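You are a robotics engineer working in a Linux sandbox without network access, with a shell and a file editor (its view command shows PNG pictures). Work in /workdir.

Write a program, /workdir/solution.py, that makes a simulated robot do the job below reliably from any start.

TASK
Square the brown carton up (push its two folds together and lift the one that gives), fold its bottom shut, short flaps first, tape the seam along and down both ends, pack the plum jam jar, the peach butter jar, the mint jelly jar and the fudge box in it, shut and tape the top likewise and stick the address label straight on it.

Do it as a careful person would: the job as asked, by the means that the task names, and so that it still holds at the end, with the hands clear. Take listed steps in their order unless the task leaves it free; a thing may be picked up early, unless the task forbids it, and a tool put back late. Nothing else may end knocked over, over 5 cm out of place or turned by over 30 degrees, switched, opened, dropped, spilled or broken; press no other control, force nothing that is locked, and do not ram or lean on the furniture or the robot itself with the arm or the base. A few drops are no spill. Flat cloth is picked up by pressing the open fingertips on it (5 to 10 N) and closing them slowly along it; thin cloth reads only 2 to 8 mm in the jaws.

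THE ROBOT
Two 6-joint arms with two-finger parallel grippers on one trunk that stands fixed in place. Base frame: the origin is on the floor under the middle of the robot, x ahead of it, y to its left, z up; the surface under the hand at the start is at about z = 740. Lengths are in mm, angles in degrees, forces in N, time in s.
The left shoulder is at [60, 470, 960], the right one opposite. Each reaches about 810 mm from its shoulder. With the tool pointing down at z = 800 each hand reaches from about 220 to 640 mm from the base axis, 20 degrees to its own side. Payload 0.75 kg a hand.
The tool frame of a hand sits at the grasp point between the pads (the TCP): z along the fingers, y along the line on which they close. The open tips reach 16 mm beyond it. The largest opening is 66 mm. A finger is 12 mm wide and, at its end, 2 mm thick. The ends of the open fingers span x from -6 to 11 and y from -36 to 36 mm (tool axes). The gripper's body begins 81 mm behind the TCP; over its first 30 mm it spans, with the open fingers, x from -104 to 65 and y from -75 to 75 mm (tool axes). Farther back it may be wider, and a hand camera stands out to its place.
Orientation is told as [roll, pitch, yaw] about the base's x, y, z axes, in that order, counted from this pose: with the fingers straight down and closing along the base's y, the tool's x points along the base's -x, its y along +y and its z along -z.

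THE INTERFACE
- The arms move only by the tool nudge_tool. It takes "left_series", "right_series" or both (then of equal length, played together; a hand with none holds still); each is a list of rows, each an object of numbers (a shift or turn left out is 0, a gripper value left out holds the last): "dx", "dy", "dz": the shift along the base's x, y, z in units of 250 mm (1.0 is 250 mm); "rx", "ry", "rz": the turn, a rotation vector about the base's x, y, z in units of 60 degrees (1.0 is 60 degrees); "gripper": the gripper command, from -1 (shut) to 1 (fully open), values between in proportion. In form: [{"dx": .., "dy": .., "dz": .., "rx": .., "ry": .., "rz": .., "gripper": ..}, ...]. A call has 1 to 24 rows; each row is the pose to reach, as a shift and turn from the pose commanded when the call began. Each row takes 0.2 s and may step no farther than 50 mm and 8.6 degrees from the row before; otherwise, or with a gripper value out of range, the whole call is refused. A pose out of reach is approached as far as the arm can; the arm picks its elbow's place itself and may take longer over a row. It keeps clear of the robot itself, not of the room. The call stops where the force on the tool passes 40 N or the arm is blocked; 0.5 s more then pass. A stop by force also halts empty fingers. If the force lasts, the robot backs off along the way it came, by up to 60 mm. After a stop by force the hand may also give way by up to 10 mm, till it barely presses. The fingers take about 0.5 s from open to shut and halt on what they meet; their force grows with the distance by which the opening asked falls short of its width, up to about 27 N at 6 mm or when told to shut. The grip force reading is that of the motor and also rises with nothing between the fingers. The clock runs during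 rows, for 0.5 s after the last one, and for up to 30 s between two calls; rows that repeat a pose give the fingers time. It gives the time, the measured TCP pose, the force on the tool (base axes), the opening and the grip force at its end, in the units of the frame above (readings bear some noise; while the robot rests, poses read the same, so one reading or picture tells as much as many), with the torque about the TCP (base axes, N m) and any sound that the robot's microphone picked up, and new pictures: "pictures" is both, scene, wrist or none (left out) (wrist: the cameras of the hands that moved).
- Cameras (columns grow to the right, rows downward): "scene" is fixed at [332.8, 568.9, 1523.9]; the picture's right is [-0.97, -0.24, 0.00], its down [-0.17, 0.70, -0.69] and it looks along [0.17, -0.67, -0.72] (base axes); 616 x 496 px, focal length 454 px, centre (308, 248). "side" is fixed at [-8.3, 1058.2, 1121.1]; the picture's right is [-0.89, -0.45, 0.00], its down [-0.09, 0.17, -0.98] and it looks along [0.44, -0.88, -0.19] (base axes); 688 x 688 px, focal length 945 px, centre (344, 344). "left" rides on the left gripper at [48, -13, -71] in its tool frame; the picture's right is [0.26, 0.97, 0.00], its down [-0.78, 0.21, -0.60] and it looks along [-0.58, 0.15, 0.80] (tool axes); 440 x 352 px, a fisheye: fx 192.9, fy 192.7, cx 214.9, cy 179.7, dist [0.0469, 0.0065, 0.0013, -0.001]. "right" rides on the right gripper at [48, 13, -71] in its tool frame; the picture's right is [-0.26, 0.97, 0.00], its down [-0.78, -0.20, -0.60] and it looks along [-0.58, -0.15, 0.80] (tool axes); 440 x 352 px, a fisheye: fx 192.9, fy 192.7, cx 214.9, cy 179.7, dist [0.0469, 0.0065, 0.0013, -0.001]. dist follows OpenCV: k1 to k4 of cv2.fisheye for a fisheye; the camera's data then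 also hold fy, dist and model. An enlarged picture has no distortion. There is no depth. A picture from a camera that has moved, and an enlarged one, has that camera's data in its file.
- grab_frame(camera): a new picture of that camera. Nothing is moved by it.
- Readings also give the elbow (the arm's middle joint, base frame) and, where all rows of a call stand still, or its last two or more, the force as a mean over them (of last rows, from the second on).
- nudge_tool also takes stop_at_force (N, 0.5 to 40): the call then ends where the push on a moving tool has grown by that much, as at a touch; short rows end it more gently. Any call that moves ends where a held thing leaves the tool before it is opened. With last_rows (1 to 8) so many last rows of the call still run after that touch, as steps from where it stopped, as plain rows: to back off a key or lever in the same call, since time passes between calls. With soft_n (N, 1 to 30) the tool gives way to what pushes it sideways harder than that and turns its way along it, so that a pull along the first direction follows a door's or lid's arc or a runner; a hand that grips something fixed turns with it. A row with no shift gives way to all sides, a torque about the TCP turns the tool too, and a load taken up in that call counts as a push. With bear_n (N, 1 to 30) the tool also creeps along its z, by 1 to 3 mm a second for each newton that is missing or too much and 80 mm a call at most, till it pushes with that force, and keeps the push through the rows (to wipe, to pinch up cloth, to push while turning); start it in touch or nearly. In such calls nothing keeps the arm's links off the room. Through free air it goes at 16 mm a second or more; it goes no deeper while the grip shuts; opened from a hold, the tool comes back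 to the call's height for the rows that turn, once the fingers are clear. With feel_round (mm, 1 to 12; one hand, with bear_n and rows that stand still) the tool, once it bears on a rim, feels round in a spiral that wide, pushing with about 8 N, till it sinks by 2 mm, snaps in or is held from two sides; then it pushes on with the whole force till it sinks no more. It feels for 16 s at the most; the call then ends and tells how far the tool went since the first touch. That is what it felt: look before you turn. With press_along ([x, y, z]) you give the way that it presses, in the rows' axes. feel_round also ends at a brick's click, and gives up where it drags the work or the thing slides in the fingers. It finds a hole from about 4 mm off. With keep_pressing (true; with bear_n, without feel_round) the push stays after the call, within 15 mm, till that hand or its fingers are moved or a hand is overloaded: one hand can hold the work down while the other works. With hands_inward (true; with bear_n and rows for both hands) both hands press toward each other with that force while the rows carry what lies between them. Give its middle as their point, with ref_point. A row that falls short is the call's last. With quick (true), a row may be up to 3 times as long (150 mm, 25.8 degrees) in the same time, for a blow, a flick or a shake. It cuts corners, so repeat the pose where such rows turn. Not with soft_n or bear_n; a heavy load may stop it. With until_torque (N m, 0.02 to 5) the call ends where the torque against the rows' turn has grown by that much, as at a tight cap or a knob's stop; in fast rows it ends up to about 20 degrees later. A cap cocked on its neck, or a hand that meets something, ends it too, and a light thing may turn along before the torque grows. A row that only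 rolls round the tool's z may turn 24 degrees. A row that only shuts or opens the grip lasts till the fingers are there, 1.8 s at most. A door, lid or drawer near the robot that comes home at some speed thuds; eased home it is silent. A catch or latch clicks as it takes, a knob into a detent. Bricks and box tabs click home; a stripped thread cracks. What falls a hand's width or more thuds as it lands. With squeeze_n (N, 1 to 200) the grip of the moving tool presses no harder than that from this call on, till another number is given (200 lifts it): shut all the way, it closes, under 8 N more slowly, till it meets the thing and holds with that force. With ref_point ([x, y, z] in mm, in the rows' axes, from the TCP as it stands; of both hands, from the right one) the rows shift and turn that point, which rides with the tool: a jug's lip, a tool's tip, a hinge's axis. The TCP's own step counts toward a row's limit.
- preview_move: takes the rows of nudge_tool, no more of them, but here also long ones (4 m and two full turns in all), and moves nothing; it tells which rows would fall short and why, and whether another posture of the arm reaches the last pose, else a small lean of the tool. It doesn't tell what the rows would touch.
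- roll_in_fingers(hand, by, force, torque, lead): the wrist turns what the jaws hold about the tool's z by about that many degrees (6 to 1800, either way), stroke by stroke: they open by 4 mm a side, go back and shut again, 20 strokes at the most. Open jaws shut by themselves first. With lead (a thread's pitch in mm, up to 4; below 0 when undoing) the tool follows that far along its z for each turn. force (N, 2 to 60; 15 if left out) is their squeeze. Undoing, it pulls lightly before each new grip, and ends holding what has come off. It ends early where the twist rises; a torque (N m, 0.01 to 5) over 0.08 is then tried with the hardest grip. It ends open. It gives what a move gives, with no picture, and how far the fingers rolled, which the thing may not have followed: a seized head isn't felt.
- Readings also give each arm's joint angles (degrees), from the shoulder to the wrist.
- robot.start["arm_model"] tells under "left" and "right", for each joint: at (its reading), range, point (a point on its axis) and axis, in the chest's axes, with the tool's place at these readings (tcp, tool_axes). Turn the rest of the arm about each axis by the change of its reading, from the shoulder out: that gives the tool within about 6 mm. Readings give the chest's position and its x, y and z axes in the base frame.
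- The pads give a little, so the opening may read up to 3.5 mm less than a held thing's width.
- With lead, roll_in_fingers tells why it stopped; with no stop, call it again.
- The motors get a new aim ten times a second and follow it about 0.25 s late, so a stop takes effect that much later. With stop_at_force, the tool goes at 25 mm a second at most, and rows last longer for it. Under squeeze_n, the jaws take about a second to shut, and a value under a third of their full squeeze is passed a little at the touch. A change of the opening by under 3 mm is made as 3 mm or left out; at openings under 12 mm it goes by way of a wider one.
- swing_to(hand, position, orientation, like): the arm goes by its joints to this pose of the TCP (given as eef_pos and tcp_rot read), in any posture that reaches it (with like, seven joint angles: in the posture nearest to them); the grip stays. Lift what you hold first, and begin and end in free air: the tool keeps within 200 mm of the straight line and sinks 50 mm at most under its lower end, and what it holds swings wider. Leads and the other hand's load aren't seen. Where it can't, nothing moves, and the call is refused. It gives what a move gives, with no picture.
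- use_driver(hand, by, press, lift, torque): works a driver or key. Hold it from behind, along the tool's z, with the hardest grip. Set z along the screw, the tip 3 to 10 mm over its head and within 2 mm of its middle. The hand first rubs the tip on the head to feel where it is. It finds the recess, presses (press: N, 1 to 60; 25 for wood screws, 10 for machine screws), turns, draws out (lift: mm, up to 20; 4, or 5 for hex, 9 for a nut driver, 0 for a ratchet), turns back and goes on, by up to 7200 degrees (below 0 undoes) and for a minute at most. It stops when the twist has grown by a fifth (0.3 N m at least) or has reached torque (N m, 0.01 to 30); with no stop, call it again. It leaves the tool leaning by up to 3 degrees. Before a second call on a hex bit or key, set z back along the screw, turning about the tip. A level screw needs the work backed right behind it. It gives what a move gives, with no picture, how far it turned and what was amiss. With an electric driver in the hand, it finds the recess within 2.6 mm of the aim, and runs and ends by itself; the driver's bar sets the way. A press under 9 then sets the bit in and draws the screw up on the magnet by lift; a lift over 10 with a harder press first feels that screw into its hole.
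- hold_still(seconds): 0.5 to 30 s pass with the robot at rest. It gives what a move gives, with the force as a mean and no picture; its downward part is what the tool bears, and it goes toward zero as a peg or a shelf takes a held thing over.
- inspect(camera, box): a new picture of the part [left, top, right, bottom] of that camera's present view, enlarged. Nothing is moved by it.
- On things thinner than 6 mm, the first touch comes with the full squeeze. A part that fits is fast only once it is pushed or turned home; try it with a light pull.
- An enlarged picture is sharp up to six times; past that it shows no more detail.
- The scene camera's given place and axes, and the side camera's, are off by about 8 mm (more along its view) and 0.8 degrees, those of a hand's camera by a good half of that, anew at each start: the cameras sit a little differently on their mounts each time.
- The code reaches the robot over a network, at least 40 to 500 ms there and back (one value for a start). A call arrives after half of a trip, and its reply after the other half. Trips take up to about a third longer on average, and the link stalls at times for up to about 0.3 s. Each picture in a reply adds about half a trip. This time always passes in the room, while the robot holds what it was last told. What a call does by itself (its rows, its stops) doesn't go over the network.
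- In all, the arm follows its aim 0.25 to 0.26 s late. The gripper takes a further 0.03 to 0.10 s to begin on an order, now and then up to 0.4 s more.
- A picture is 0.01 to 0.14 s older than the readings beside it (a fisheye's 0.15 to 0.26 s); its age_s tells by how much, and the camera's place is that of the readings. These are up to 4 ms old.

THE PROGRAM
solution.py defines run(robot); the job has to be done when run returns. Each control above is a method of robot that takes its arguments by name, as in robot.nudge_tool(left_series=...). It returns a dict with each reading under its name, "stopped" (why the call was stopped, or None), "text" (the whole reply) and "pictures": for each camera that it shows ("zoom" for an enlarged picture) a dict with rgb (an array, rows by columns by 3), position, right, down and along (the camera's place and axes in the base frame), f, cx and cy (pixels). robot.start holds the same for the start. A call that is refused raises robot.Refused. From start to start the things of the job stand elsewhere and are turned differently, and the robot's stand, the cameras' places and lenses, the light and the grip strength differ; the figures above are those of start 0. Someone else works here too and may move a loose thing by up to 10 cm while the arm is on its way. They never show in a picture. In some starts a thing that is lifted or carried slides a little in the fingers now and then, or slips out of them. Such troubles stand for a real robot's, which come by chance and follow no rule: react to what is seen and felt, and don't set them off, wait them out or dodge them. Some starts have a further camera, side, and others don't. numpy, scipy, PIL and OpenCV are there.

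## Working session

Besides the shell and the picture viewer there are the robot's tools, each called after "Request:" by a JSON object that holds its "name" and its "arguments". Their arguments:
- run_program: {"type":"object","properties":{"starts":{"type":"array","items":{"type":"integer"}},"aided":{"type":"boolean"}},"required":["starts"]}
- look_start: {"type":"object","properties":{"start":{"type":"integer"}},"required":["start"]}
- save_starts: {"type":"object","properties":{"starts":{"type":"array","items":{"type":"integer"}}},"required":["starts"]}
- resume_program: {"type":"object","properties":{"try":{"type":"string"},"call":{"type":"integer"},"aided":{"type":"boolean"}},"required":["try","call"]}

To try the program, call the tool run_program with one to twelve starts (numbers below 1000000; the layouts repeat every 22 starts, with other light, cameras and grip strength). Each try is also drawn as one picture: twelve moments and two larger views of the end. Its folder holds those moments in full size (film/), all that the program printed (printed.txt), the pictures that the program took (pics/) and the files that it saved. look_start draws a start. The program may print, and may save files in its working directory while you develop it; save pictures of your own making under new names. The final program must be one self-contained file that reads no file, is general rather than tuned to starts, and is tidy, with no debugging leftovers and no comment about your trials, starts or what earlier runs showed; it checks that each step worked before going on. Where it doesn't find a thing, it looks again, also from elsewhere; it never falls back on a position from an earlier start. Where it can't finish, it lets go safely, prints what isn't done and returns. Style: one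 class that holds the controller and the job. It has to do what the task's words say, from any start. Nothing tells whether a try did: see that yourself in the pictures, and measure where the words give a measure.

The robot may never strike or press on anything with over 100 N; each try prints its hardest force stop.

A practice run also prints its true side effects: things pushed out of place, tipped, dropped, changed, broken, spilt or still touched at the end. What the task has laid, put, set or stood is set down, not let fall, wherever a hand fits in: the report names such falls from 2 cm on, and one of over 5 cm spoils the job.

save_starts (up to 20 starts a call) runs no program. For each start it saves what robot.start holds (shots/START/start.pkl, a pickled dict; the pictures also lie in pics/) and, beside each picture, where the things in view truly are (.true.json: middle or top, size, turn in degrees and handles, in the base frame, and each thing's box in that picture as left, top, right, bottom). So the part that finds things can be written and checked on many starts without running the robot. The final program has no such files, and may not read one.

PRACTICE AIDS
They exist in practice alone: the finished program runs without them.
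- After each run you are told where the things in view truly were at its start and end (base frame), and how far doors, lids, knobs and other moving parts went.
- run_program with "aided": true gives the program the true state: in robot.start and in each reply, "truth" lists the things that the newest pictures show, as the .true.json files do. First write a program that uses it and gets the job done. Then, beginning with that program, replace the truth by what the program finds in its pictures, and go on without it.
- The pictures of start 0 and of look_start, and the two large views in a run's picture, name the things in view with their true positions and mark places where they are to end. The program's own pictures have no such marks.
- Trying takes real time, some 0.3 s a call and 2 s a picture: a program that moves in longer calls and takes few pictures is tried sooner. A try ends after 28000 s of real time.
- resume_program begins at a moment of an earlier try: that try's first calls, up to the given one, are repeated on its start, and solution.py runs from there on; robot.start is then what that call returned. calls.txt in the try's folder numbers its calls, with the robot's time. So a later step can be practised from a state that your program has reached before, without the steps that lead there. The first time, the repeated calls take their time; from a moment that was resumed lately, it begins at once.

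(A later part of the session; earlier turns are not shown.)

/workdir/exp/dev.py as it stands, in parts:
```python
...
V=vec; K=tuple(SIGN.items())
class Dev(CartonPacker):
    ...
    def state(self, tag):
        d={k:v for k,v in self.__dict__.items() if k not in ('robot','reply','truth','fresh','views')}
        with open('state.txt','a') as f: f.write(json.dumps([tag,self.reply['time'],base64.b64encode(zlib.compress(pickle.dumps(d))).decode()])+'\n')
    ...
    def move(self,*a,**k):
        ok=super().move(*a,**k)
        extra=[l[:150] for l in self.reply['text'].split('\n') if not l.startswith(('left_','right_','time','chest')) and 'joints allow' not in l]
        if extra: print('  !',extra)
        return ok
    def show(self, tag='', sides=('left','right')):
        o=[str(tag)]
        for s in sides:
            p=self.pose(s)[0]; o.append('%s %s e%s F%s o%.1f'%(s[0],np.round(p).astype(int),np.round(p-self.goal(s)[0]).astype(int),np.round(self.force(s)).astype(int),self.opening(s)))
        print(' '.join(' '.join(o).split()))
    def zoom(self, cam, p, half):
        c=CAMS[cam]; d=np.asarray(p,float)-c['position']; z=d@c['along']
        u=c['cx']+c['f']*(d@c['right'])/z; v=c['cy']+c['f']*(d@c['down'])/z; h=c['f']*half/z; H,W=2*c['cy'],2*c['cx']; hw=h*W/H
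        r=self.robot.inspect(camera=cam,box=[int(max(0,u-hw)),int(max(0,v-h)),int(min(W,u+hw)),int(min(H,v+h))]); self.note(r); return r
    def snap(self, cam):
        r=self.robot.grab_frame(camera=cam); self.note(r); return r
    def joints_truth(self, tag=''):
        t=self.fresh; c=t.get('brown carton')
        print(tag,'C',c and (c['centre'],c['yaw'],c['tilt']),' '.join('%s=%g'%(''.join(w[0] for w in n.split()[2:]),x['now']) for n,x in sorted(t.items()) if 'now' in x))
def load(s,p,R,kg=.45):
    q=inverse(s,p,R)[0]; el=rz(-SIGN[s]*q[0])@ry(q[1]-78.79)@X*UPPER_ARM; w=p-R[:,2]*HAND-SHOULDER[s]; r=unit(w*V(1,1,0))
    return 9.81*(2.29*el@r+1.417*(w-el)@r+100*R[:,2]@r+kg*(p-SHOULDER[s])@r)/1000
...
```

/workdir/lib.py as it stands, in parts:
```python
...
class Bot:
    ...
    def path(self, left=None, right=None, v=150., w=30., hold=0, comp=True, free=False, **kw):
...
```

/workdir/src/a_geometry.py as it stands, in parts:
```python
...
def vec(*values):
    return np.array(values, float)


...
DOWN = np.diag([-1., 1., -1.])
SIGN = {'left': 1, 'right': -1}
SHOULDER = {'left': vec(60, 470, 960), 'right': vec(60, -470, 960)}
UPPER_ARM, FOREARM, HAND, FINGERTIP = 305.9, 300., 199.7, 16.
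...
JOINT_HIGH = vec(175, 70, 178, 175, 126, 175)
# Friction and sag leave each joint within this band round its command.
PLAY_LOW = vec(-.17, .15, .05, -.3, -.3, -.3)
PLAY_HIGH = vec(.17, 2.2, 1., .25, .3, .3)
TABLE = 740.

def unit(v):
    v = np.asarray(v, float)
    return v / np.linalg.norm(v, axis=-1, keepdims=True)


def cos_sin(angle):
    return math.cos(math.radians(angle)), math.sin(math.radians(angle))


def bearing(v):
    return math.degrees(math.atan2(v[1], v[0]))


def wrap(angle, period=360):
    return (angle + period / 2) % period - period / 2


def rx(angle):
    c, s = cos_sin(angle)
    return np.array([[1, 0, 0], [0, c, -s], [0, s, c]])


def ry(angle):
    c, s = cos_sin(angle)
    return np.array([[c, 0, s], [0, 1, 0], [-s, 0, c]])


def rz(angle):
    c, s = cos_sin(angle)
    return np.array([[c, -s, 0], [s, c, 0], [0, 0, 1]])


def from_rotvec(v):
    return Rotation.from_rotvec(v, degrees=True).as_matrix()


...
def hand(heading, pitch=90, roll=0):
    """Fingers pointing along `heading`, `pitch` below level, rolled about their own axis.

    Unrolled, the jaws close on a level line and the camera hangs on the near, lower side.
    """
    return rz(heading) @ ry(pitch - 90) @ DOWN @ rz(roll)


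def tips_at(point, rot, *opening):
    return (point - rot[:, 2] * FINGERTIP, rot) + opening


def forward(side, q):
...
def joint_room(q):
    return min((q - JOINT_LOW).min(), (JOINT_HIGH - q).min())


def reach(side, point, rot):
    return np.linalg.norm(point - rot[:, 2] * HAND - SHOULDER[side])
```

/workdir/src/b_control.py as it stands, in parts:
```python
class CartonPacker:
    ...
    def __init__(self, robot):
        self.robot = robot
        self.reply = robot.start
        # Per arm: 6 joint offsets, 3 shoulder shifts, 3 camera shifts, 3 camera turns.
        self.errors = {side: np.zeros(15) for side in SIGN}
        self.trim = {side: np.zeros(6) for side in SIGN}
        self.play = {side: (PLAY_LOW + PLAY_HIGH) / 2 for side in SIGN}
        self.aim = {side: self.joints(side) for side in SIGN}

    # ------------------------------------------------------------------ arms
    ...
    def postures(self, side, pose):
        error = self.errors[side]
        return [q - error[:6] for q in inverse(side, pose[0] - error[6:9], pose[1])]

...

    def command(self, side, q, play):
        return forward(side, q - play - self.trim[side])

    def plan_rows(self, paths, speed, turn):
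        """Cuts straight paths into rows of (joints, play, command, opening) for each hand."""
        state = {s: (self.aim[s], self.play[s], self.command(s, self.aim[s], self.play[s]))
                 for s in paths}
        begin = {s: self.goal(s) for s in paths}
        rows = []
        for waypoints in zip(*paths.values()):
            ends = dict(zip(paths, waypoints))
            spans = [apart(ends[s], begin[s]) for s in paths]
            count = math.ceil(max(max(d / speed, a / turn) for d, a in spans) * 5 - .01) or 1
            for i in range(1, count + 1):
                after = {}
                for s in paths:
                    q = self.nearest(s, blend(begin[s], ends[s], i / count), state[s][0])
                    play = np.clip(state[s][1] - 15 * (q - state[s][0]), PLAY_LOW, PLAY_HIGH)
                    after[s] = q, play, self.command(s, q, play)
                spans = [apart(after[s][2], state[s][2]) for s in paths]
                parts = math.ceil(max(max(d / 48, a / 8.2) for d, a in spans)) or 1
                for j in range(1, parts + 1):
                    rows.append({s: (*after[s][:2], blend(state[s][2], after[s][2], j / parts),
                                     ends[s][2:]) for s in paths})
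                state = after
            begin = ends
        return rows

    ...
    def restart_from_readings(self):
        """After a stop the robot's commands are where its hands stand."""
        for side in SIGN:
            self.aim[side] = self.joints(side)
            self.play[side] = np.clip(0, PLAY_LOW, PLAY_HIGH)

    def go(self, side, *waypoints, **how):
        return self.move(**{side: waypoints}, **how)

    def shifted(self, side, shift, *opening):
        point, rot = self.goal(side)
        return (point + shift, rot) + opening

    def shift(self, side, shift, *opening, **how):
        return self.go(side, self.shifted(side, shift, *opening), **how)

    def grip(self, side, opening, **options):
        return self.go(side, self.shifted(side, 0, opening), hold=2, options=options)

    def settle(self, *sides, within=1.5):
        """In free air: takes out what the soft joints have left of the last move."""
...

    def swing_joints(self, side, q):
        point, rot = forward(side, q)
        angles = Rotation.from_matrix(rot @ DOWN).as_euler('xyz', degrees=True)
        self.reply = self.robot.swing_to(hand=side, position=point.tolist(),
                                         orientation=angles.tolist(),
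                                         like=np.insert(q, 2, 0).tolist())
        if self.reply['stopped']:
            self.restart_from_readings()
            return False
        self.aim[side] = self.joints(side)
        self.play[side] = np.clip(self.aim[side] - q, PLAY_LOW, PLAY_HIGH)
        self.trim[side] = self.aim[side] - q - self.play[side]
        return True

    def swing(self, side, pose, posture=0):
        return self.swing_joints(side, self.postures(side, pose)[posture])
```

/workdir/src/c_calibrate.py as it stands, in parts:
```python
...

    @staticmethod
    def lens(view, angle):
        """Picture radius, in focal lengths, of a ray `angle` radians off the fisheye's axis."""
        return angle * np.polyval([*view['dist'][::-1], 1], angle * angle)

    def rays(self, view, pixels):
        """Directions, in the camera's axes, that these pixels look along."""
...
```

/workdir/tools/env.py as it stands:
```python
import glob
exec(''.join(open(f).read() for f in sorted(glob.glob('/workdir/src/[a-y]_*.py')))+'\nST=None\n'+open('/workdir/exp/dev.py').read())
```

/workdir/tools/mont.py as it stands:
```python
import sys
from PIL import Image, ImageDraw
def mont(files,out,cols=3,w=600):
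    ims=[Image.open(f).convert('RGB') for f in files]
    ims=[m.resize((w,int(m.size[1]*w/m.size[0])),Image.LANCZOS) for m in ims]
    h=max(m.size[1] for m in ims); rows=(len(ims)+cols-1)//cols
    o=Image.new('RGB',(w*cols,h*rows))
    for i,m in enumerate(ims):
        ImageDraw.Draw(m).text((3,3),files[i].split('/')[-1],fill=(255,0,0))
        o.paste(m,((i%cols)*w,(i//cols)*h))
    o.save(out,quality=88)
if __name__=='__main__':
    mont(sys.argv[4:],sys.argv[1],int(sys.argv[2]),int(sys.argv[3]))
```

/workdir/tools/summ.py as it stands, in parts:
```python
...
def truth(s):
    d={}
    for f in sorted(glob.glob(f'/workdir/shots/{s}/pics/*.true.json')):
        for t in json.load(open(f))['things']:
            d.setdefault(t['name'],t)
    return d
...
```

```bash
cd /workdir && cat > /tmp/f.py <<'E'
import sys; sys.path.insert(0,'/workdir/tools')
from env import *
np.set_printoptions(precision=2)
def tau(s,q):
    p,R=forward(s,q); r=rz(-SIGN[s]*q[0])@X; el=ry(q[1]-78.79)[0,0]*UPPER_ARM; fa=ry(q[1]+q[2]-90)[0,0]*FOREARM; t=R[:,2]@r
    return 9.81*(2.29*el+1.417*fa+100*t)/1000, 9.81*(1.417*fa+100*t)/1000
for st in (2,7,11):
    log=pickle.load(open(f'/workdir/runs/059_start{st}/log.pkl','rb')); pickle.dump(log,open(f'/workdir/data/play{st}.pkl','wb'))
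    for side in SIGN:
        L=[l for l in log if l[0]==side]; E=np.array([l[4]-l[1]+l[2]+l[3] for l in L]); PL=np.array([l[2] for l in L]); T=np.array([tau(side,l[4]) for l in L]); o=[]
        for j in range(6):
            for lim in (PLAY_LOW,PLAY_HIGH):
                m=abs(PL[:,j]-lim[j])<1e-6
                if j in(1,2): 
                    t=T[m,j-1]-(9 if j==1 else 3.5); c=np.polyfit(t,E[m,j],1); o.append('%.2f%+.2ft(%.2f)'%(c[1],c[0],np.std(E[m,j]-np.polyval(c,t))))
                else: o.append('%.2f'%E[m,j].mean())
            o.append('|')
        print(st,side[0],*o)
    if st==2:
        for l,e,t in sorted(zip(L,E,T),key=lambda x:x[2][0]): print('  %.1f %.2f %.2f | %.1f %.2f %.2f'%(t[0],l[2][1],e[1],t[1],l[2][2],e[2])) if l[2][1]>2.1 else 0
E
python3 /tmp/f.py
```

```text
2 l -0.12 0.14 | 0.47+0.13t(0.47) 2.48+0.14t(0.42) | -0.01+0.10t(0.42) 2.07-0.99t(0.77) | -0.14 0.25 | 0.02 0.24 | -0.15 0.02 |
2 r -0.13 0.10 | 0.38+0.06t(0.22) 2.52+0.21t(0.28) | -0.17+0.41t(0.45) -0.52+0.93t(0.89) | -0.28 0.16 | -0.01 0.35 | -0.30 0.17 |
  5.0 2.20 1.53 | 4.6 0.05 0.12
  5.4 2.20 1.81 | 4.4 0.05 0.47
  5.5 2.20 1.95 | 4.0 0.05 -0.39
  5.9 2.20 1.79 | 3.8 0.05 -0.21
  6.0 2.20 1.94 | 4.1 1.00 0.74
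  6.0 2.20 1.91 | 4.8 1.00 0.66
  6.4 2.20 2.02 | 4.9 1.00 0.66
  7.1 2.20 2.13 | 3.9 0.05 0.04
  7.5 2.20 1.94 | 3.7 0.05 0.11
  7.6 2.20 2.17 | 4.0 1.00 0.69
  8.4 2.20 2.45 | 4.9 0.05 -0.24
  8.5 2.20 2.24 | 4.8 0.05 0.34
  8.6 2.20 2.52 | 4.1 0.05 -0.18
  8.9 2.20 2.66 | 4.8 1.00 0.23
  9.0 2.20 2.43 | 3.9 0.05 0.08
  9.2 2.20 2.49 | 4.1 1.00 0.55
  10.0 2.20 2.77 | 4.3 0.05 0.03
  10.1 2.20 2.69 | 4.5 0.05 0.20
  10.4 2.20 3.05 | 4.4 0.05 -0.53
  10.5 2.20 2.65 | 4.0 0.05 0.57
  10.5 2.20 3.91 | 4.0 1.00 -2.59
  10.6 2.20 2.77 | 4.8 0.05 0.29
  10.8 2.20 2.23 | 4.6 0.05 1.23
  11.1 2.20 2.79 | 4.6 1.00 0.59
7 l -0.14 0.19 | 0.48+0.10t(0.28) 2.45+0.18t(0.38) | -0.04-0.02t(0.32) 0.16+0.40t(0.87) | -0.19 0.17 | -0.04 0.37 | -0.08 0.10 |
7 r -0.09 0.16 | 0.52+0.17t(0.49) 2.79+0.27t(0.42) | -0.12+0.49t(0.48) 0.03+0.17t(1.39) | -0.29 0.10 | 0.04 0.23 | -0.11 0.18 |
11 l -0.08 0.11 | 0.28+0.05t(0.41) 2.76+0.28t(0.24) | 0.09+0.20t(0.50) 0.19+0.20t(1.36) | -0.10 0.19 | 0.18 0.10 | -0.23 0.07 |
11 r -0.11 0.18 | 0.03-0.10t(0.56) 2.47+0.17t(0.45) | -0.23+0.57t(1.07) 0.34+0.36t(0.65) | -0.25 0.08 | -0.05 0.22 | -0.10 0.15 |
```

```bash
cd /workdir && python3 - <<'E'
s=open('src/a_geometry.py').read()
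s=s.replace("""PLAY_LOW = vec(-.17, .15, .05, -.3, -.3, -.3)
PLAY_HIGH = vec(.17, 2.2, 1., .25, .3, .3)
""","""PLAY_LOW = vec(-.12, -.3, -.05, -.2, 0, -.17)
PLAY_HIGH = vec(.15, .75, .75, .2, .3, .15)
""").replace("within this band round its command.","within this band round its command, before any load.")
s+='''

def shoulder_load(q, payload):
    """Torque in N m that the arm and a payload in kg put on the shoulder."""
    upper, fore = UPPER_ARM * cos_sin(q[1] - 78.79)[0], FOREARM * cos_sin(q[1] + q[2] - 90)[0]
    tool = (ry(q[1] + q[2] - 90) @ rx(q[3]) @ ry(q[4]))[0, 0]
    return (2.29 * upper + 1.42 * fore + 100 * tool + payload * (upper + fore + HAND * tool)) / 102


def within_reach(side, pose):
    """The pose, with the hand leant toward its shoulder as far as the arm needs."""
    point, rot = pose[:2]
    for _ in range(30):
        if reach(side, point, rot) < 590:
            break
        rot = from_rotvec(2 * unit(np.cross(rot[:, 2], point - SHOULDER[side]))) @ rot
    return (point, rot) + pose[2:]


def hand_outline(side, pose, opening):
    """Points on fingers, rail, cameras and wrist, for keeping the hand off things."""
    half = [(x * k, opening / 2 + y, z) for k in (1, -1)
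            for x, y, z in ((6, 2, 16), (15, 13, -12), (24, 24, -40), (22, 24, -72))]
    half += [(x * k, y, z) for k in (1, -1) for x, y, z in (
        (15, 75, -80), (23, 40, -80), (30, 0, -80), (15, 75, -102), (30, 30, -140), (35, 35, -200))]
    half += [(-100, 21, -92), (-110, 21, -118), (-80, 21, -102), (-50, 21, -112)]
    lens = [(x, y - 13 * SIGN[side], z) for y in (-15, 15) for x, z in ((65, -74), (44, -60))]
    return pose[0] + np.r_[half, np.array(half) * (1, -1, 1), lens] @ pose[1].T
'''
open('src/a_geometry.py','w').write(s)
s=open('src/b_control.py').read()
s=s.replace("""        self.play = {side: (PLAY_LOW + PLAY_HIGH) / 2 for side in SIGN}
        self.aim = {side: self.joints(side) for side in SIGN}
""","""        self.payload = {side: 0. for side in SIGN}
        self.aim = {side: self.joints(side) for side in SIGN}
        self.play = {side: sum(self.play_band(side, self.aim[side])) / 2 for side in SIGN}
        self.things = {}
""")
s=s.replace("""    def command(self""","""    def play_band(self, side, q):
        load = shoulder_load(q, self.payload[side]) * vec(0, 1, 0, 0, 0, 0)
        return PLAY_LOW + .08 * load, PLAY_HIGH + .2 * load

    def command(self""")
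s=s.replace("np.clip(state[s][1] - 15 * (q - state[s][0]), PLAY_LOW, PLAY_HIGH)","np.clip(state[s][1] - 15 * (q - state[s][0]), *self.play_band(s, q))")
s=s.replace("""            self.play[side] = np.clip(0, PLAY_LOW, PLAY_HIGH)
""","""            self.play[side], self.trim[side] = np.zeros(6), np.zeros(6)
""")
s=s.replace("np.clip(self.aim[side] - q, PLAY_LOW, PLAY_HIGH)","np.clip(self.aim[side] - q, *self.play_band(side, q))")
s=s.replace("""    def swing_joints(""","""    def lower(self, side, height, **how):
        \"\"\"Goes on down until the hand, as measured, is at this height.\"\"\"
        return self.shift(side, Z * (height - self.pose(side)[0][2]), speed=40, **how)

    def swing_joints(""")
open('src/b_control.py','w').write(s)
E
cat > src/m_pack.py <<'E'

    # ------------------------------------------------------------------ packing

    def clearance(self, points, but=()):
        """Least distance from these points to the table and to the things on it."""
        least = points[:, 2].min() - TABLE + 10
        for name, (centre, yaw) in self.things.items():
            if name not in but:
                half = vec(*SIZES[name]) * (.5, .5, 1)
                out = np.abs((points - (*centre[:2], TABLE)) @ rz(yaw)) - half
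                gaps = np.linalg.norm(np.maximum(out, 0), axis=1) + np.minimum(out.max(1), 0)
                least = min(least, gaps.min())
        return least

    def choose_grasp(self, name):
        """The best (side, pose, whether the hand then stands to the item as packing needs)."""
        centre, yaw = self.things[name]
        grasps = []
        for side in SIGN:
            outward = bearing(centre - SHOULDER[side])
            if name == FUDGE:
                ways = [(yaw + turn, 0, lean) for turn in (0, 180) for lean in range(-30, 31, 10)]
            else:
                ways = [(outward + turn, extra, 0) for turn in range(-120, 121, 15)
                        for extra in (0, 8, 16)]
            for heading, extra, lean in ways:
                rot = rz(heading) @ rx(lean) @ hand(0, PACK_PITCH - extra)
                point = vec(*centre[:2], TABLE + SIZES[name][2] - 15 - abs(lean) / 5) - rot[:, 2] * 8
                before = point - rz(heading) @ X * 45
                joints = self.postures(side, (point, rot))[0]
                if max(reach(side, p, rot) for p in (point, before)) > 596 or joint_room(joints) < 5:
                    continue
                room = min(self.clearance(hand_outline(side, (p, rot), 66), [name])
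                           for p in (point, before))
                cost = (max(0, 15 - room) * 4 + (extra + abs(lean)) * 2
                        + abs(wrap(heading - outward)) / 10 + reach(side, centre, DOWN) / 20)
                grasps.append((cost, side, (point, rot), not (extra or lean)))
        if not grasps:
            raise Unfinished(f'the {name} is out of reach')
        return min(grasps, key=lambda grasp: grasp[0])[1:]

    def holds(self, side, name):
        return abs(self.opening(side) - SIZES[name][1]) < 7

    def pick(self, name, side, grasp):
        """Comes at the item level, so that the fingers centre it, and lifts it a little."""
        point, rot = grasp
        before = point - unit(rot[:, 2] * (1, 1, 0)) * 45
        self.swing(side, within_reach(side, (before + Z * 130, rot)))
        self.go(side, (before, rot, 66))
        self.settle(side)
        self.go(side, grasp, speed=60)
        self.grip(side, 0, squeeze_n=10 if name == FUDGE else 200)
        self.payload[side] = .05 if name == FUDGE else .2
        self.go(side, within_reach(side, self.shifted(side, Z * 20)), speed=60)
        return self.holds(side, name)

    def let_go(self, side, name):
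        self.grip(side, SIZES[name][1] + 8, squeeze_n=200)
        self.payload[side] = 0

    def stage(self, name, side, grasp, spot):
        """Carries an item to a spot from which it can be packed."""
        if self.pick(name, side, grasp):
            outward = bearing(spot - SHOULDER[side])
            heading = bearing(grasp[1][:, 2])
            rot = rz(wrap(outward - heading) / 2) @ grasp[1]
            point = vec(*spot[:2], grasp[0][2]) + (grasp[1] - rot)[:, 2] * 8
            self.go(side, within_reach(side, (grasp[0] + Z * 90, grasp[1])), (point + Z * 90, rot),
                    (point + Z * 15, rot))
            self.lower(side, grasp[0][2] - 1)
            self.things[name] = spot, self.things[name][1] + wrap(outward - heading) / 2
        self.grip(side, 66, squeeze_n=200)
        self.payload[side] = 0
        self.go(side, within_reach(side, self.shifted(side, Z * 130)))

    def put_in(self, name, side, grasp, end):
        """Takes the held item in at the far side, where the hand fits, and over to its slot."""
        k = SIGN[side]
        level = grasp[0][2] + 7

        def pose(x, y, above, turn):
            centre, yaw = self.things[CARTON]
            rot = hand(yaw - k * (90 - turn), PACK_PITCH)
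            point = centre + rz(yaw) @ vec(x, -k * y, 0) - rot[:, 2] * 8
            return within_reach(side, (vec(*point[:2], level + above), rot))

        entry, slot = (28, (8, 24, 8, 5)) if name == FUDGE else (34, (end * 52, 43, 8, end * 35))
        self.go(side, within_reach(side, (grasp[0] + Z * 190, grasp[1])), pose(0, entry, 195, 0))
        self.go(side, pose(0, entry, 178, 0), speed=60)
        self.settle(side, within=3)
        self.go(side, pose(0, entry, 40, 0), speed=70)
        self.show('in', [side])
        self.go(side, pose(*slot), speed=40)
        self.lower(side, level - 2)
        self.show('down', [side])
        self.let_go(side, name)
        self.go(side, pose(slot[0] * .8, entry, 35, slot[3] * .8), pose(0, entry, 50, 0), speed=50)
        self.go(side, pose(0, entry, 150, 0))
        self.shift(side, vec(-40, k * 170, 20))
E
cat > src/n_shut.py <<'E'

    # ------------------------------------------------------------------ folding

    def at(self, x, y, z, rot, *opening):
        """Fingertips at a place over the carton: x along the seam, z up from the long hinges."""
        centre, yaw = self.things[CARTON]
        return tips_at(centre + rz(yaw) @ vec(x, y, z), rz(yaw) @ rot, *opening)

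    def hold_short_flaps(self):
        """Folds both short flaps in; the right hand's open fingers end up one on each."""
        def near(angle, out=0):
            x, z = on_flap(HALF_LENGTH, angle, 45, out)
            return self.at(-x, 18, z - 4, hand(-15, 45), 0)

        def far(angle, out=0):
            x, z = on_flap(HALF_LENGTH, angle, min(52 + angle / 3, 66), out)
            return self.at(x - 33, -14, z - 4, hand(90, 55 + min(angle, 90) / 5, 180), 66)

        for side, (point, rot, opening) in (('left', near(0, 25)), ('right', far(0, 25))):
            self.swing(side, within_reach(side, (point + Z * 70, rot)))
            self.go(side, (point, rot, opening))
        self.settle('left', 'right')
        self.move(left=[near(a) for a in (0, 15, 30, 45, 60, 75, 90, 98)],
                  right=[far(a) for a in (0, 10, 20, 30, 40, 50, 60, 70)], speed=50)
        self.peek('near')
        self.go('right', far(85), far(100), speed=40)
        self.peek('far')
        self.go('left', near(80), near(70, 30), self.at(-170, 60, 120, hand(-15, 45)), speed=80)
        self.peek('both')

    def left_flap(self, angle, out=0):
        y, z = on_flap(HALF_WIDTH, angle, 56, out)
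        return self.at(-20, y, z + 3, hand(-75, 35, 180), 0)

    def right_flap(self, angle, out=0):
        y, z = on_flap(HALF_WIDTH, angle, 54, out)
        return self.at(min(max(angle, 0), 90) * .4, -y, z + 3, hand(90, 50, 180), 0)

    def fold_long_flaps(self):
        """Ends with the left hand across the seam, holding both."""
        point, rot, _ = self.left_flap(0, 25)
        self.swing('left', (point + Z * 70, rot))
        self.go('left', self.left_flap(0, 25))
        self.settle('left')
        self.go('left', *[self.left_flap(a) for a in (0, 15, 30, 45, 60, 75, 90, 103)], speed=50)
        self.peek('left')
        self.shift('right', Z * 100)
        point, rot, _ = self.right_flap(0, 25)
        self.go('right', (point + Z * 60, rot, 0), self.right_flap(0, 25))
        self.settle('right')
        self.go('right', *[self.right_flap(a) for a in (0, 15, 30, 45, 60, 75, 90, 103)], speed=50)
        self.peek('right')
        rot = hand(-75, 35, 180)
        self.go('left', self.left_flap(75), self.at(-20, 0, 22, rot), self.at(-20, -17, 12, rot),
                self.at(-20, -17, -12, rot), speed=50)
        self.go('right', self.right_flap(80, 20), self.at(30, -110, 110, hand(90, 50, 180), 50))
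        self.peek('hold')
E
cat >> src/a_geometry.py <<'E'


def on_flap(hinge, angle, radius, out=0):
    """Distance from the carton's middle, and height, of a point on the outer face of a flap."""
    c, s = cos_sin(angle)
    return hinge - radius * s + (2 + out) * c, radius * c + (2 + out) * s


CARTON, GUN, FEEDER, FUDGE = 'brown carton', 'tape gun', 'label feeder', 'fudge box'
JARS = 'plum jam jar', 'peach butter jar', 'mint jelly jar'
SIZES = {CARTON: (206, 152, 176), GUN: (307, 125, 58), FEEDER: (120, 118, 76),
         FUDGE: (80, 45, 40), **{jar: (52, 52, 66) for jar in JARS}}
HALF_LENGTH, HALF_WIDTH = 101.5, 74.5
PACK_PITCH = 62


class Unfinished(Exception):
    """A step could not be done."""
E
cat >> exp/dev.py <<'E'
def _peek(b,tag=''):
    b.show(tag); c=b.things[CARTON][0]; b.zoom(b.cam,c,150); b.joints_truth()
def _up(b):
    b.snap('scene'); t=b.fresh['brown carton']; b.things[CARTON]=V(*t['centre'][:2],840)+rz(t['yaw']-90)@V(74.5,0,0),wrap(t['yaw']+10,180)-10
    for n in SIZES:
        t=b.truth.get({GUN:'red tape gun'}.get(n,n))
        if t and n!=CARTON: b.things[n]=V(*t['centre']),t['yaw']
    c,a=b.things[CARTON]; print('C',c,a,*[n[:4]+str(np.round(rz(-a)@(b.things[n][0]-c))) for n in JARS+(FUDGE,) if n in b.things and np.linalg.norm(b.things[n][0]-c)<130])
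Dev.peek=_peek; Dev.up=_up; Dev.cam='scene'
E
cat > exp/e27.py <<'E'
def run(robot):
    b=Dev(robot); b.up()
    for name in (JARS[2],FUDGE):
        s,g,ok=b.choose_grasp(name); print(s,g[0],g[1][:,2],ok)
        if not ok:
            b.stage(name,s,g,V(560,-440,760)); b.up(); print(b.things[name]); s,g,ok=b.choose_grasp(name); print(s,g[0],g[1][:,2],ok)
        print(b.pick(name,s,g),b.opening(s)); b.put_in(name,s,g,-1); b.up(); b.peek()
    b.state('packed'); b.hold_short_flaps(); b.state('short'); b.fold_long_flaps(); b.state('hold')
E
./mk exp/e27.py 2 58 peac
```

```text
resume /workdir/runs/058_start2 206
```

Request:
{"name": "resume_program", "arguments": {"try": "runs/058_start2", "call": 206, "aided": true}}

```text
start 2: the program crashed; ended at 362 s after 28 calls; force stops 0; side effects: none; picture: runs/060_start2/film.png
truly, at the start (base frame, mm): brown carton middle [465.0, 82.0, 742.0], turned -90.0 degrees; plum jam jar middle [665.0, 209.0, 773.0], turned -21.0 degrees; brown carton inside top [423.0, 82.0, 816.0], turned -90.0 degrees; peach butter jar middle [664.0, 446.0, 773.0], turned -117.0 degrees; mint jelly jar middle [583.0, -393.0, 773.0], turned -55.0 degrees; fudge box middle [712.0, -365.0, 760.0], turned 94.0 degrees; address label middle [415.0, 380.0, 815.0], turned -90.0 degrees; brown carton left bottom flap middle [384.0, 110.0, 748.0], turned to 0.0 degrees (shut 90.0, open 0.0); label feeder middle [441.0, 380.0, 777.0], turned -90.0 degrees; brown carton left wall middle [465.0, 110.0, 748.0], turned to 2.0 degrees (shut 90.0, open 0.0); brown carton front bottom flap middle [380.0, 82.0, 742.0], turned to 0.0 degrees (shut 90.0, open 0.0); brown carton left top flap middle [546.0, 110.0, 748.0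], turned to 0.0 degrees (shut 90.0, open 0.0); brown carton front top flap middle [550.0, 82.0, 742.0], turned to 0.0 degrees (shut 90.0, open 0.0); brown carton back bottom flap middle [380.0, -62.0, 751.0], turned to 0.0 degrees (shut 90.0, open 0.0); brown carton back wall middle [465.0, -62.0, 751.0], turned to 178.0 degrees (shut 90.0, open 0.0); brown carton right bottom flap middle [384.0, -90.0, 744.0], turned to -0.0 degrees (shut 90.0, open 0.0)
truly, at the end (base frame, mm): brown carton middle [416.0, -89.0, 790.0], turned 170.0 degrees; plum jam jar middle [471.0, -64.0, 781.0], turned -62.0 degrees; peach butter jar middle [382.0, -45.0, 781.0], turned 107.0 degrees; fudge box middle [729.0, -333.0, 760.0], turned 91.0 degrees; address label middle [415.0, 380.0, 815.0], turned -90.0 degrees; brown carton back top flap middle [442.0, 58.0, 876.0], turned to -1.4 degrees (shut 90.0, open 0.0); brown carton right top flap middle [328.0, 2.0, 872.0], turned to -0.1 degrees (shut 90.0, open 0.0); brown carton back wall middle [442.0, 58.0, 791.0], turned to 90.2 degrees (shut 90.0, open 0.0); brown carton left top flap middle [529.0, -34.0, 872.0], turned to -0.9 degrees (shut 90.0, open 0.0); brown carton front top flap middle [415.0, -89.0, 875.0], turned to 0.1 degrees (shut 90.0, open 0.0); brown carton right wall middle [329.0, 3.0, 790.0], turned to 89.8 degrees (shut 90.0, open 0.0); red tape gun middle [481.0, -263.0, 769.0], turned 6.0 degrees; brown carton back bottom flap middle [435.0, 22.0, 742.0], turned to 89.5 degrees (shut 90.0, open 0.0); brown carton right bottom flap middle [365.0, -3.0, 746.0], turned to 90.0 degrees (shut 90.0, open 0.0); brown carton left wall middle [529.0, -33.0, 790.0], turned to 89.8 degrees (shut 90.0, open 0.0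); brown carton front bottom flap middle [422.0, -52.0, 742.0], turned to 90.4 degrees (shut 90.0, open 0.0)
truly, parts that move: brown carton left bottom flap turns from 90 (shut) to 0 (open) degrees: 0 at the start, 0 to 0 on the way, 0 at the end; brown carton left wall turns from 90 (shut) to 0 (open) degrees: 2 at the start, 2 to 89.8 on the way, 89.8 at the end; brown carton front bottom flap turns from 90 (shut) to 0 (open) degrees: 0 at the start, 0 to 90.5 on the way, 90.4 at the end; brown carton left top flap turns from 90 (shut) to 0 (open) degrees: 0 at the start, -0.9 to 0.1 on the way, -0.9 at the end; brown carton front top flap turns from 90 (shut) to 0 (open) degrees: 0 at the start, 0 to 1.3 on the way, 0.1 at the end; brown carton back bottom flap turns from 90 (shut) to 0 (open) degrees: 0 at the start, 0 to 89.5 on the way, 89.5 at the end; brown carton back wall turns from 90 (shut) to 0 (open) degrees: 178 at the start, 90.2 to 178 on the way, 90.2 at the end; brown carton right bottom flap turns from 90 (shut) to 0 (open) degrees: -0 at the start, -0 to 91.8 on the way, 90 at the end
C [428.9 -15.6 840. ] -10.0 plum[ 50. -40. -59.] peac[-41. -37. -59.]
right [ 579.3 -393.5  798.1] [ 0.5  0.1 -0.9] True
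True 50.8
in r [433 14 842] e[-1 0 -3] F[2 2 0] o50.8
down r [385 33 805] e[-1 0 -2] F[ 0 -1 2] o50.8
C [428.9 -15.6 840. ] -10.0 plum[ 50. -40. -59.] peac[-41. -37. -59.]
l [ 384 137 1007] e[-1 0 17] F[ 2 -1 0] o57.7 r [ 394 -155 972] e[ 0 1 -3] F[4 3 0] o59.8
 C ([416.0, -89.0, 790.0], 170.0, 90) bbf=89.5 btf=-1.4 bw=90.2 fbf=90.4 ftf=0.1 ltf=-0.9 lw=89.8 rbf=90 rtf=-0.1 rw=89.8
right [ 708.7 -369.   765.1] [ 0.4  0.5 -0.8] False
C [428.9 -15.6 840. ] -10.0 plum[ 50. -40. -59.] peac[-41. -37. -59.]
(array([ 729., -333.,  760.]), 91.0)
Traceback (most recent call last):
  File "solution.py", line 651, in run
    b.stage(name,s,g,V(560,-440,760)); b.up(); print(b.things[name]); s,g,ok=b.choose_grasp(name); print(s,g[0],g[1][:,2],ok)
                                                                             ~~~~~~~~~~~~~~^^^^^^
  File "solution.py", line 447, in choose_grasp
    raise Unfinished(f'the {name} is out of reach')
<run_path>.Unfinished: the fudge box is out of reach
```

```bash
cd /workdir && ./pv 60 4 380; cat runs/060_start2/calls.txt | tail -16 | cut -c1-150; ls runs/060_start2/film; python3 tools/mont.py view/b.jpg 4 380 runs/060_start2/film/*{09,10,11,12}*
```

```text
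219 339.9 s nudge_tool
220 342.2 s nudge_tool
221 343.8 s nudge_tool
222 345.7 s nudge_tool
223 345.8 s grab_frame
224 345.9 s inspect
225 347.6 s swing_to
226 349.0 s nudge_tool
227 349.8 s nudge_tool
228 350.6 s nudge_tool
229 351.9 s nudge_tool
230 357.9 s nudge_tool
231 359.2 s nudge_tool
232 360.6 s nudge_tool
233 362.2 s nudge_tool
234 362.2 s grab_frame
00_259s.png
01_273s.png
02_273s.png
03_289s.png
04_304s.png
05_318s.png
06_318s.png
07_336s.png
08_346s.png
09_362s.png
10_362s.png
11_362s.pngTraceback (most recent call last):
  File "/workdir/tools/mont.py", line 13, in <module>
    mont(sys.argv[4:],sys.argv[1],int(sys.argv[2]),int(sys.argv[3]))
    ~~~~^^^^^^^^^^^^^^^^^^^^^^^^^^^^^^^^^^^^^^^^^^^^^^^^^^^^^^^^^^^^
  File "/workdir/tools/mont.py", line 4, in mont
    ims=[Image.open(f).convert('RGB') for f in files]
         ~~~~~~~~~~^^^
    fp = builtins.open(filename, "rb")
FileNotFoundError: [Errno 2] No such file or directory: 'runs/060_start2/film/*12*'
```

View /workdir/view/b.jpg

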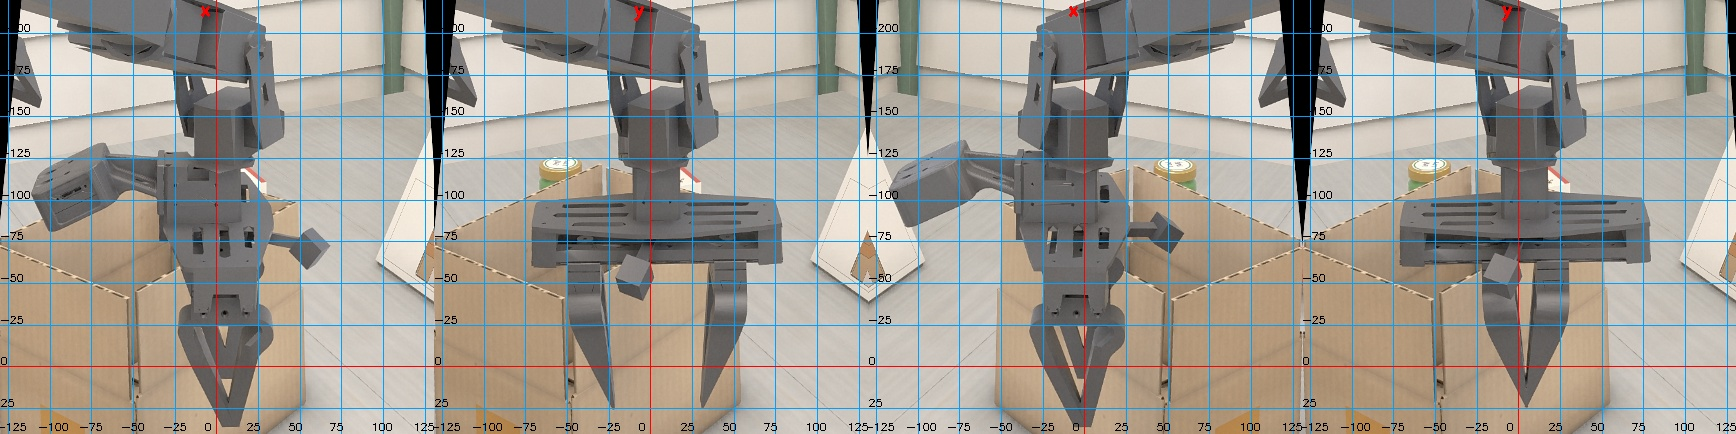

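```bash
cd /workdir && python3 - <<'E'
s=open('src/m_pack.py').read()
s=s.replace("""                before = point - rz(heading) @ X * 45
""","""                before = self.run_up(name, point, rot)
""")
s=s.replace("""        before = point - unit(rot[:, 2] * (1, 1, 0)) * 45
""","""        before = self.run_up(name, point, rot)
""").replace("""        self.go(side, (before, rot, 66))
""","""        self.go(side, within_reach(side, (before, rot, 66)))
""")
s=s.replace("if max(reach(side, p, rot) for p in (point, before)) > 596 or","if reach(side, point, rot) > 590 or")
s=s.replace('''    def choose_grasp(''','''    @staticmethod
    def run_up(name, point, rot):
        """A jar is come at level, so that the fingers centre it; the box from above."""
        return point - 45 * unit(rot[:, 2] * (1, 1, name == FUDGE))

    def choose_grasp(''').replace('''        """Comes at the item level, so that the fingers centre it, and lifts it a little."""
''','')
open('src/m_pack.py','w').write(s)
E
./mk exp/e27.py 2 58 peac
```

```text
resume /workdir/runs/058_start2 206
```

Request:
{"name": "resume_program", "arguments": {"try": "runs/058_start2", "call": 206, "aided": true}}

```text
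start 2: the program ran to its end; ended at 432 s after 73 calls; force stops 0; side effects: parcel front top is still touched; parcel back top is still touched; picture: runs/061_start2/film.png
truly, at the start (base frame, mm): brown carton middle [465.0, 82.0, 742.0], turned -90.0 degrees; plum jam jar middle [665.0, 209.0, 773.0], turned -21.0 degrees; brown carton inside top [423.0, 82.0, 816.0], turned -90.0 degrees; peach butter jar middle [664.0, 446.0, 773.0], turned -117.0 degrees; mint jelly jar middle [583.0, -393.0, 773.0], turned -55.0 degrees; fudge box middle [712.0, -365.0, 760.0], turned 94.0 degrees; address label middle [415.0, 380.0, 815.0], turned -90.0 degrees; brown carton left bottom flap middle [384.0, 110.0, 748.0], turned to 0.0 degrees (shut 90.0, open 0.0); label feeder middle [441.0, 380.0, 777.0], turned -90.0 degrees; brown carton left wall middle [465.0, 110.0, 748.0], turned to 2.0 degrees (shut 90.0, open 0.0); brown carton front bottom flap middle [380.0, 82.0, 742.0], turned to 0.0 degrees (shut 90.0, open 0.0); brown carton left top flap middle [546.0, 110.0, 748.0], turned to 0.0 degrees (shut 90.0, open 0.0); brown carton front top flap middle [550.0, 82.0, 742.0], turned to 0.0 degrees (shut 90.0, open 0.0); brown carton back bottom flap middle [380.0, -62.0, 751.0], turned to 0.0 degrees (shut 90.0, open 0.0); brown carton back wall middle [465.0, -62.0, 751.0], turned to 178.0 degrees (shut 90.0, open 0.0); brown carton right bottom flap middle [384.0, -90.0, 744.0], turned to -0.0 degrees (shut 90.0, open 0.0)
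truly, at the end (base frame, mm): brown carton middle [412.0, -94.0, 790.0], turned 166.0 degrees; plum jam jar middle [469.0, -73.0, 780.0], turned -67.0 degrees; peach butter jar middle [381.0, -48.0, 780.0], turned 104.0 degrees; mint jelly jar middle [388.0, 33.0, 780.0], turned 49.0 degrees; fudge box middle [446.0, 7.0, 766.0], turned 75.0 degrees; address label middle [415.0, 380.0, 815.0], turned -90.0 degrees; brown carton front top flap middle [420.0, -58.0, 838.0], turned to 90.0 degrees (shut 90.0, open 0.0); brown carton back top flap middle [438.0, 14.0, 841.0], turned to 85.5 degrees (shut 90.0, open 0.0); brown carton right top flap middle [366.0, -6.0, 835.0], turned to 89.7 degrees (shut 90.0, open 0.0); brown carton left top flap middle [492.0, -38.0, 835.0], turned to 89.7 degrees (shut 90.0, open 0.0); brown carton right wall middle [331.0, 3.0, 790.0], turned to 89.8 degrees (shut 90.0, open 0.0); brown carton back wall middle [447.0, 50.0, 790.0], turned to 90.2 degrees (shut 90.0, open 0.0); brown carton back bottom flap middle [438.0, 15.0, 742.0], turned to 89.8 degrees (shut 90.0, open 0.0); brown carton left wall middle [528.0, -46.0, 790.0], turned to 89.8 degrees (shut 90.0, open 0.0); red tape gun middle [481.0, -263.0, 769.0], turned 6.0 degrees; label feeder middle [441.0, 380.0, 777.0], turned -90.0 degrees
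truly, parts that move: brown carton left bottom flap turns from 90 (shut) to 0 (open) degrees: 0 at the start, 0 to 0 on the way, 0 at the end; brown carton left wall turns from 90 (shut) to 0 (open) degrees: 2 at the start, 2 to 89.8 on the way, 89.8 at the end; brown carton front bottom flap turns from 90 (shut) to 0 (open) degrees: 0 at the start, 0 to 90.4 on the way, 90.1 at the end; brown carton left top flap turns from 90 (shut) to 0 (open) degrees: 0 at the start, -0.9 to 95.8 on the way, 89.7 at the end; brown carton front top flap turns from 90 (shut) to 0 (open) degrees: 0 at the start, -2.6 to 90.3 on the way, 90 at the end; brown carton back bottom flap turns from 90 (shut) to 0 (open) degrees: 0 at the start, 0 to 89.8 on the way, 89.8 at the end; brown carton back wall turns from 90 (shut) to 0 (open) degrees: 178 at the start, 90.2 to 178 on the way, 90.2 at the end; brown carton right bottom flap turns from 90 (shut) to 0 (open) degrees: -0 at the start, -0 to 90.1 on the way, 89.8 at the end
C [428.9 -15.6 840. ] -10.0 plum[ 50. -40. -59.] peac[-41. -37. -59.]
right [ 579.3 -393.5  798.1] [ 0.5  0.1 -0.9] True
True 50.8
in r [433 14 842] e[-1 0 -3] F[2 2 0] o50.8
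down r [385 33 805] e[-1 0 -2] F[ 0 -1 2] o50.8
C [428.9 -15.6 840. ] -10.0 plum[ 50. -40. -59.] peac[-41. -37. -59.] mint[-52.  42. -59.]
l [ 384 137 1007] e[-1 0 17] F[ 2 -1 0] o57.7 r [ 395 -155 972] e[ 1 1 -3] F[ 4 2 -1] o59.8
 C ([416.0, -89.0, 790.0], 170.0, 90) btf=-1.4 bw=90.2 fbf=90.4 ftf=0.1 ltf=-0.9 lw=89.8 rbf=90 rtf=-0.1 rw=89.8
right [ 708.7 -369.   765.1] [ 0.4  0.5 -0.8] False
  ! limit right [  -5.5   36.2  111.8  102.4   20.7 -174.6]
  ! limit right [  -5.5   36.2  111.8  102.4   20.7 -174.6]
C [428.9 -15.6 840. ] -10.0 plum[ 50. -40. -59.] peac[-41. -37. -59.] mint[-52.  42. -59.]
(array([ 577., -437.,  760.]), 68.0)
right [ 575.6 -440.5  772.1] [ 0.2  0.4 -0.9] True
True 43.8
in r [431 9 820] e[-3 1 1] F[1 2 2] o43.8
down r [441 6 790] e[ 1 3 16] F[-8 -8 16] o44.1
C [428.2 -17.9 840. ] -11.0 plum[ 50. -40. -59.] peac[-40. -36. -59.] mint[-53.  44. -59.] fudg[ 10.  32. -73.]
l [ 384 137 1010] e[-2 1 20] F[0 0 0] o57.7 r [ 393 -161 949] e[-1 1 0] F[4 4 1] o52.8
 C ([414.0, -91.0, 790.0], 169.0, 90) btf=-1.3 bw=90.2 fbf=90.3 ftf=-1.4 ltf=-0.9 lw=89.8 rtf=-0.1 rw=89.8
near l [365 11 853] e[-1 -4 10] F[-2 0 7] o0.0 r [439 -43 879] e[ 8 -5 3] F[-2 -6 2] o66.1
 C ([411.0, -94.0, 791.0], 166.0, 90) btf=-1.3 bw=90.2 fbf=90.3 ftf=-1.4 ltf=61.9 lw=89.8 rbf=89.9 rtf=93.2 rw=89.8
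far l [365 11 853] e[-1 -4 10] F[-1 0 8] o0.0 r [432 -38 846] e[ 4 -1 4] F[-4 -5 4] o66.1
 C ([411.0, -94.0, 791.0], 166.0, 90) btf=-1.3 bw=90.2 fbf=90.3 ftf=-1.4 ltf=95.8 lw=89.8 rbf=89.9 rtf=93.5 rw=89.8
both l [262 77 973] e[ 0 -1 2] F[ 2 -5 -1] o0.0 r [432 -38 846] e[ 5 -1 4] F[-2 -5 4] o65.8
 C ([411.0, -94.0, 791.0], 166.0, 90) btf=-1.3 bw=90.2 fbf=90.2 ftf=-1.4 ltf=95.7 lw=89.8 rbf=89.9 rtf=89.4 rw=89.8
left l [416 15 852] e[ 5 -3 11] F[2 0 7] o0.0 r [433 -37 846] e[5 0 4] F[ 0 -2 3] o66.1
 C ([411.0, -94.0, 790.0], 166.0, 90) bbf=89.7 btf=90 bw=90.2 fbf=90.2 ftf=-1.4 ltf=95.6 lw=89.8 rtf=89.7 rw=89.8
right l [415 15 852] e[ 4 -3 11] F[-1 0 8] o0.0 r [453 -48 853] e[-5 7 8] F[-2 2 7] o0.0
 C ([412.0, -94.0, 790.0], 166.0, 90) btf=90.3 bw=90.2 fbf=90.1 ftf=90.3 ltf=90 lw=89.8 rtf=90 rw=89.8
hold l [407 -23 852] e[ 3 -5 15] F[-2 2 10] o0.0 r [ 436 -140 962] e[1 2 0] F[ 4 3 -1] o49.7
 C ([412.0, -94.0, 790.0], 166.0, 90) bbf=89.8 btf=85.5 bw=90.2 fbf=90.1 ftf=90 ltf=89.7 lw=89.8 rtf=89.7 rw=89.8
```

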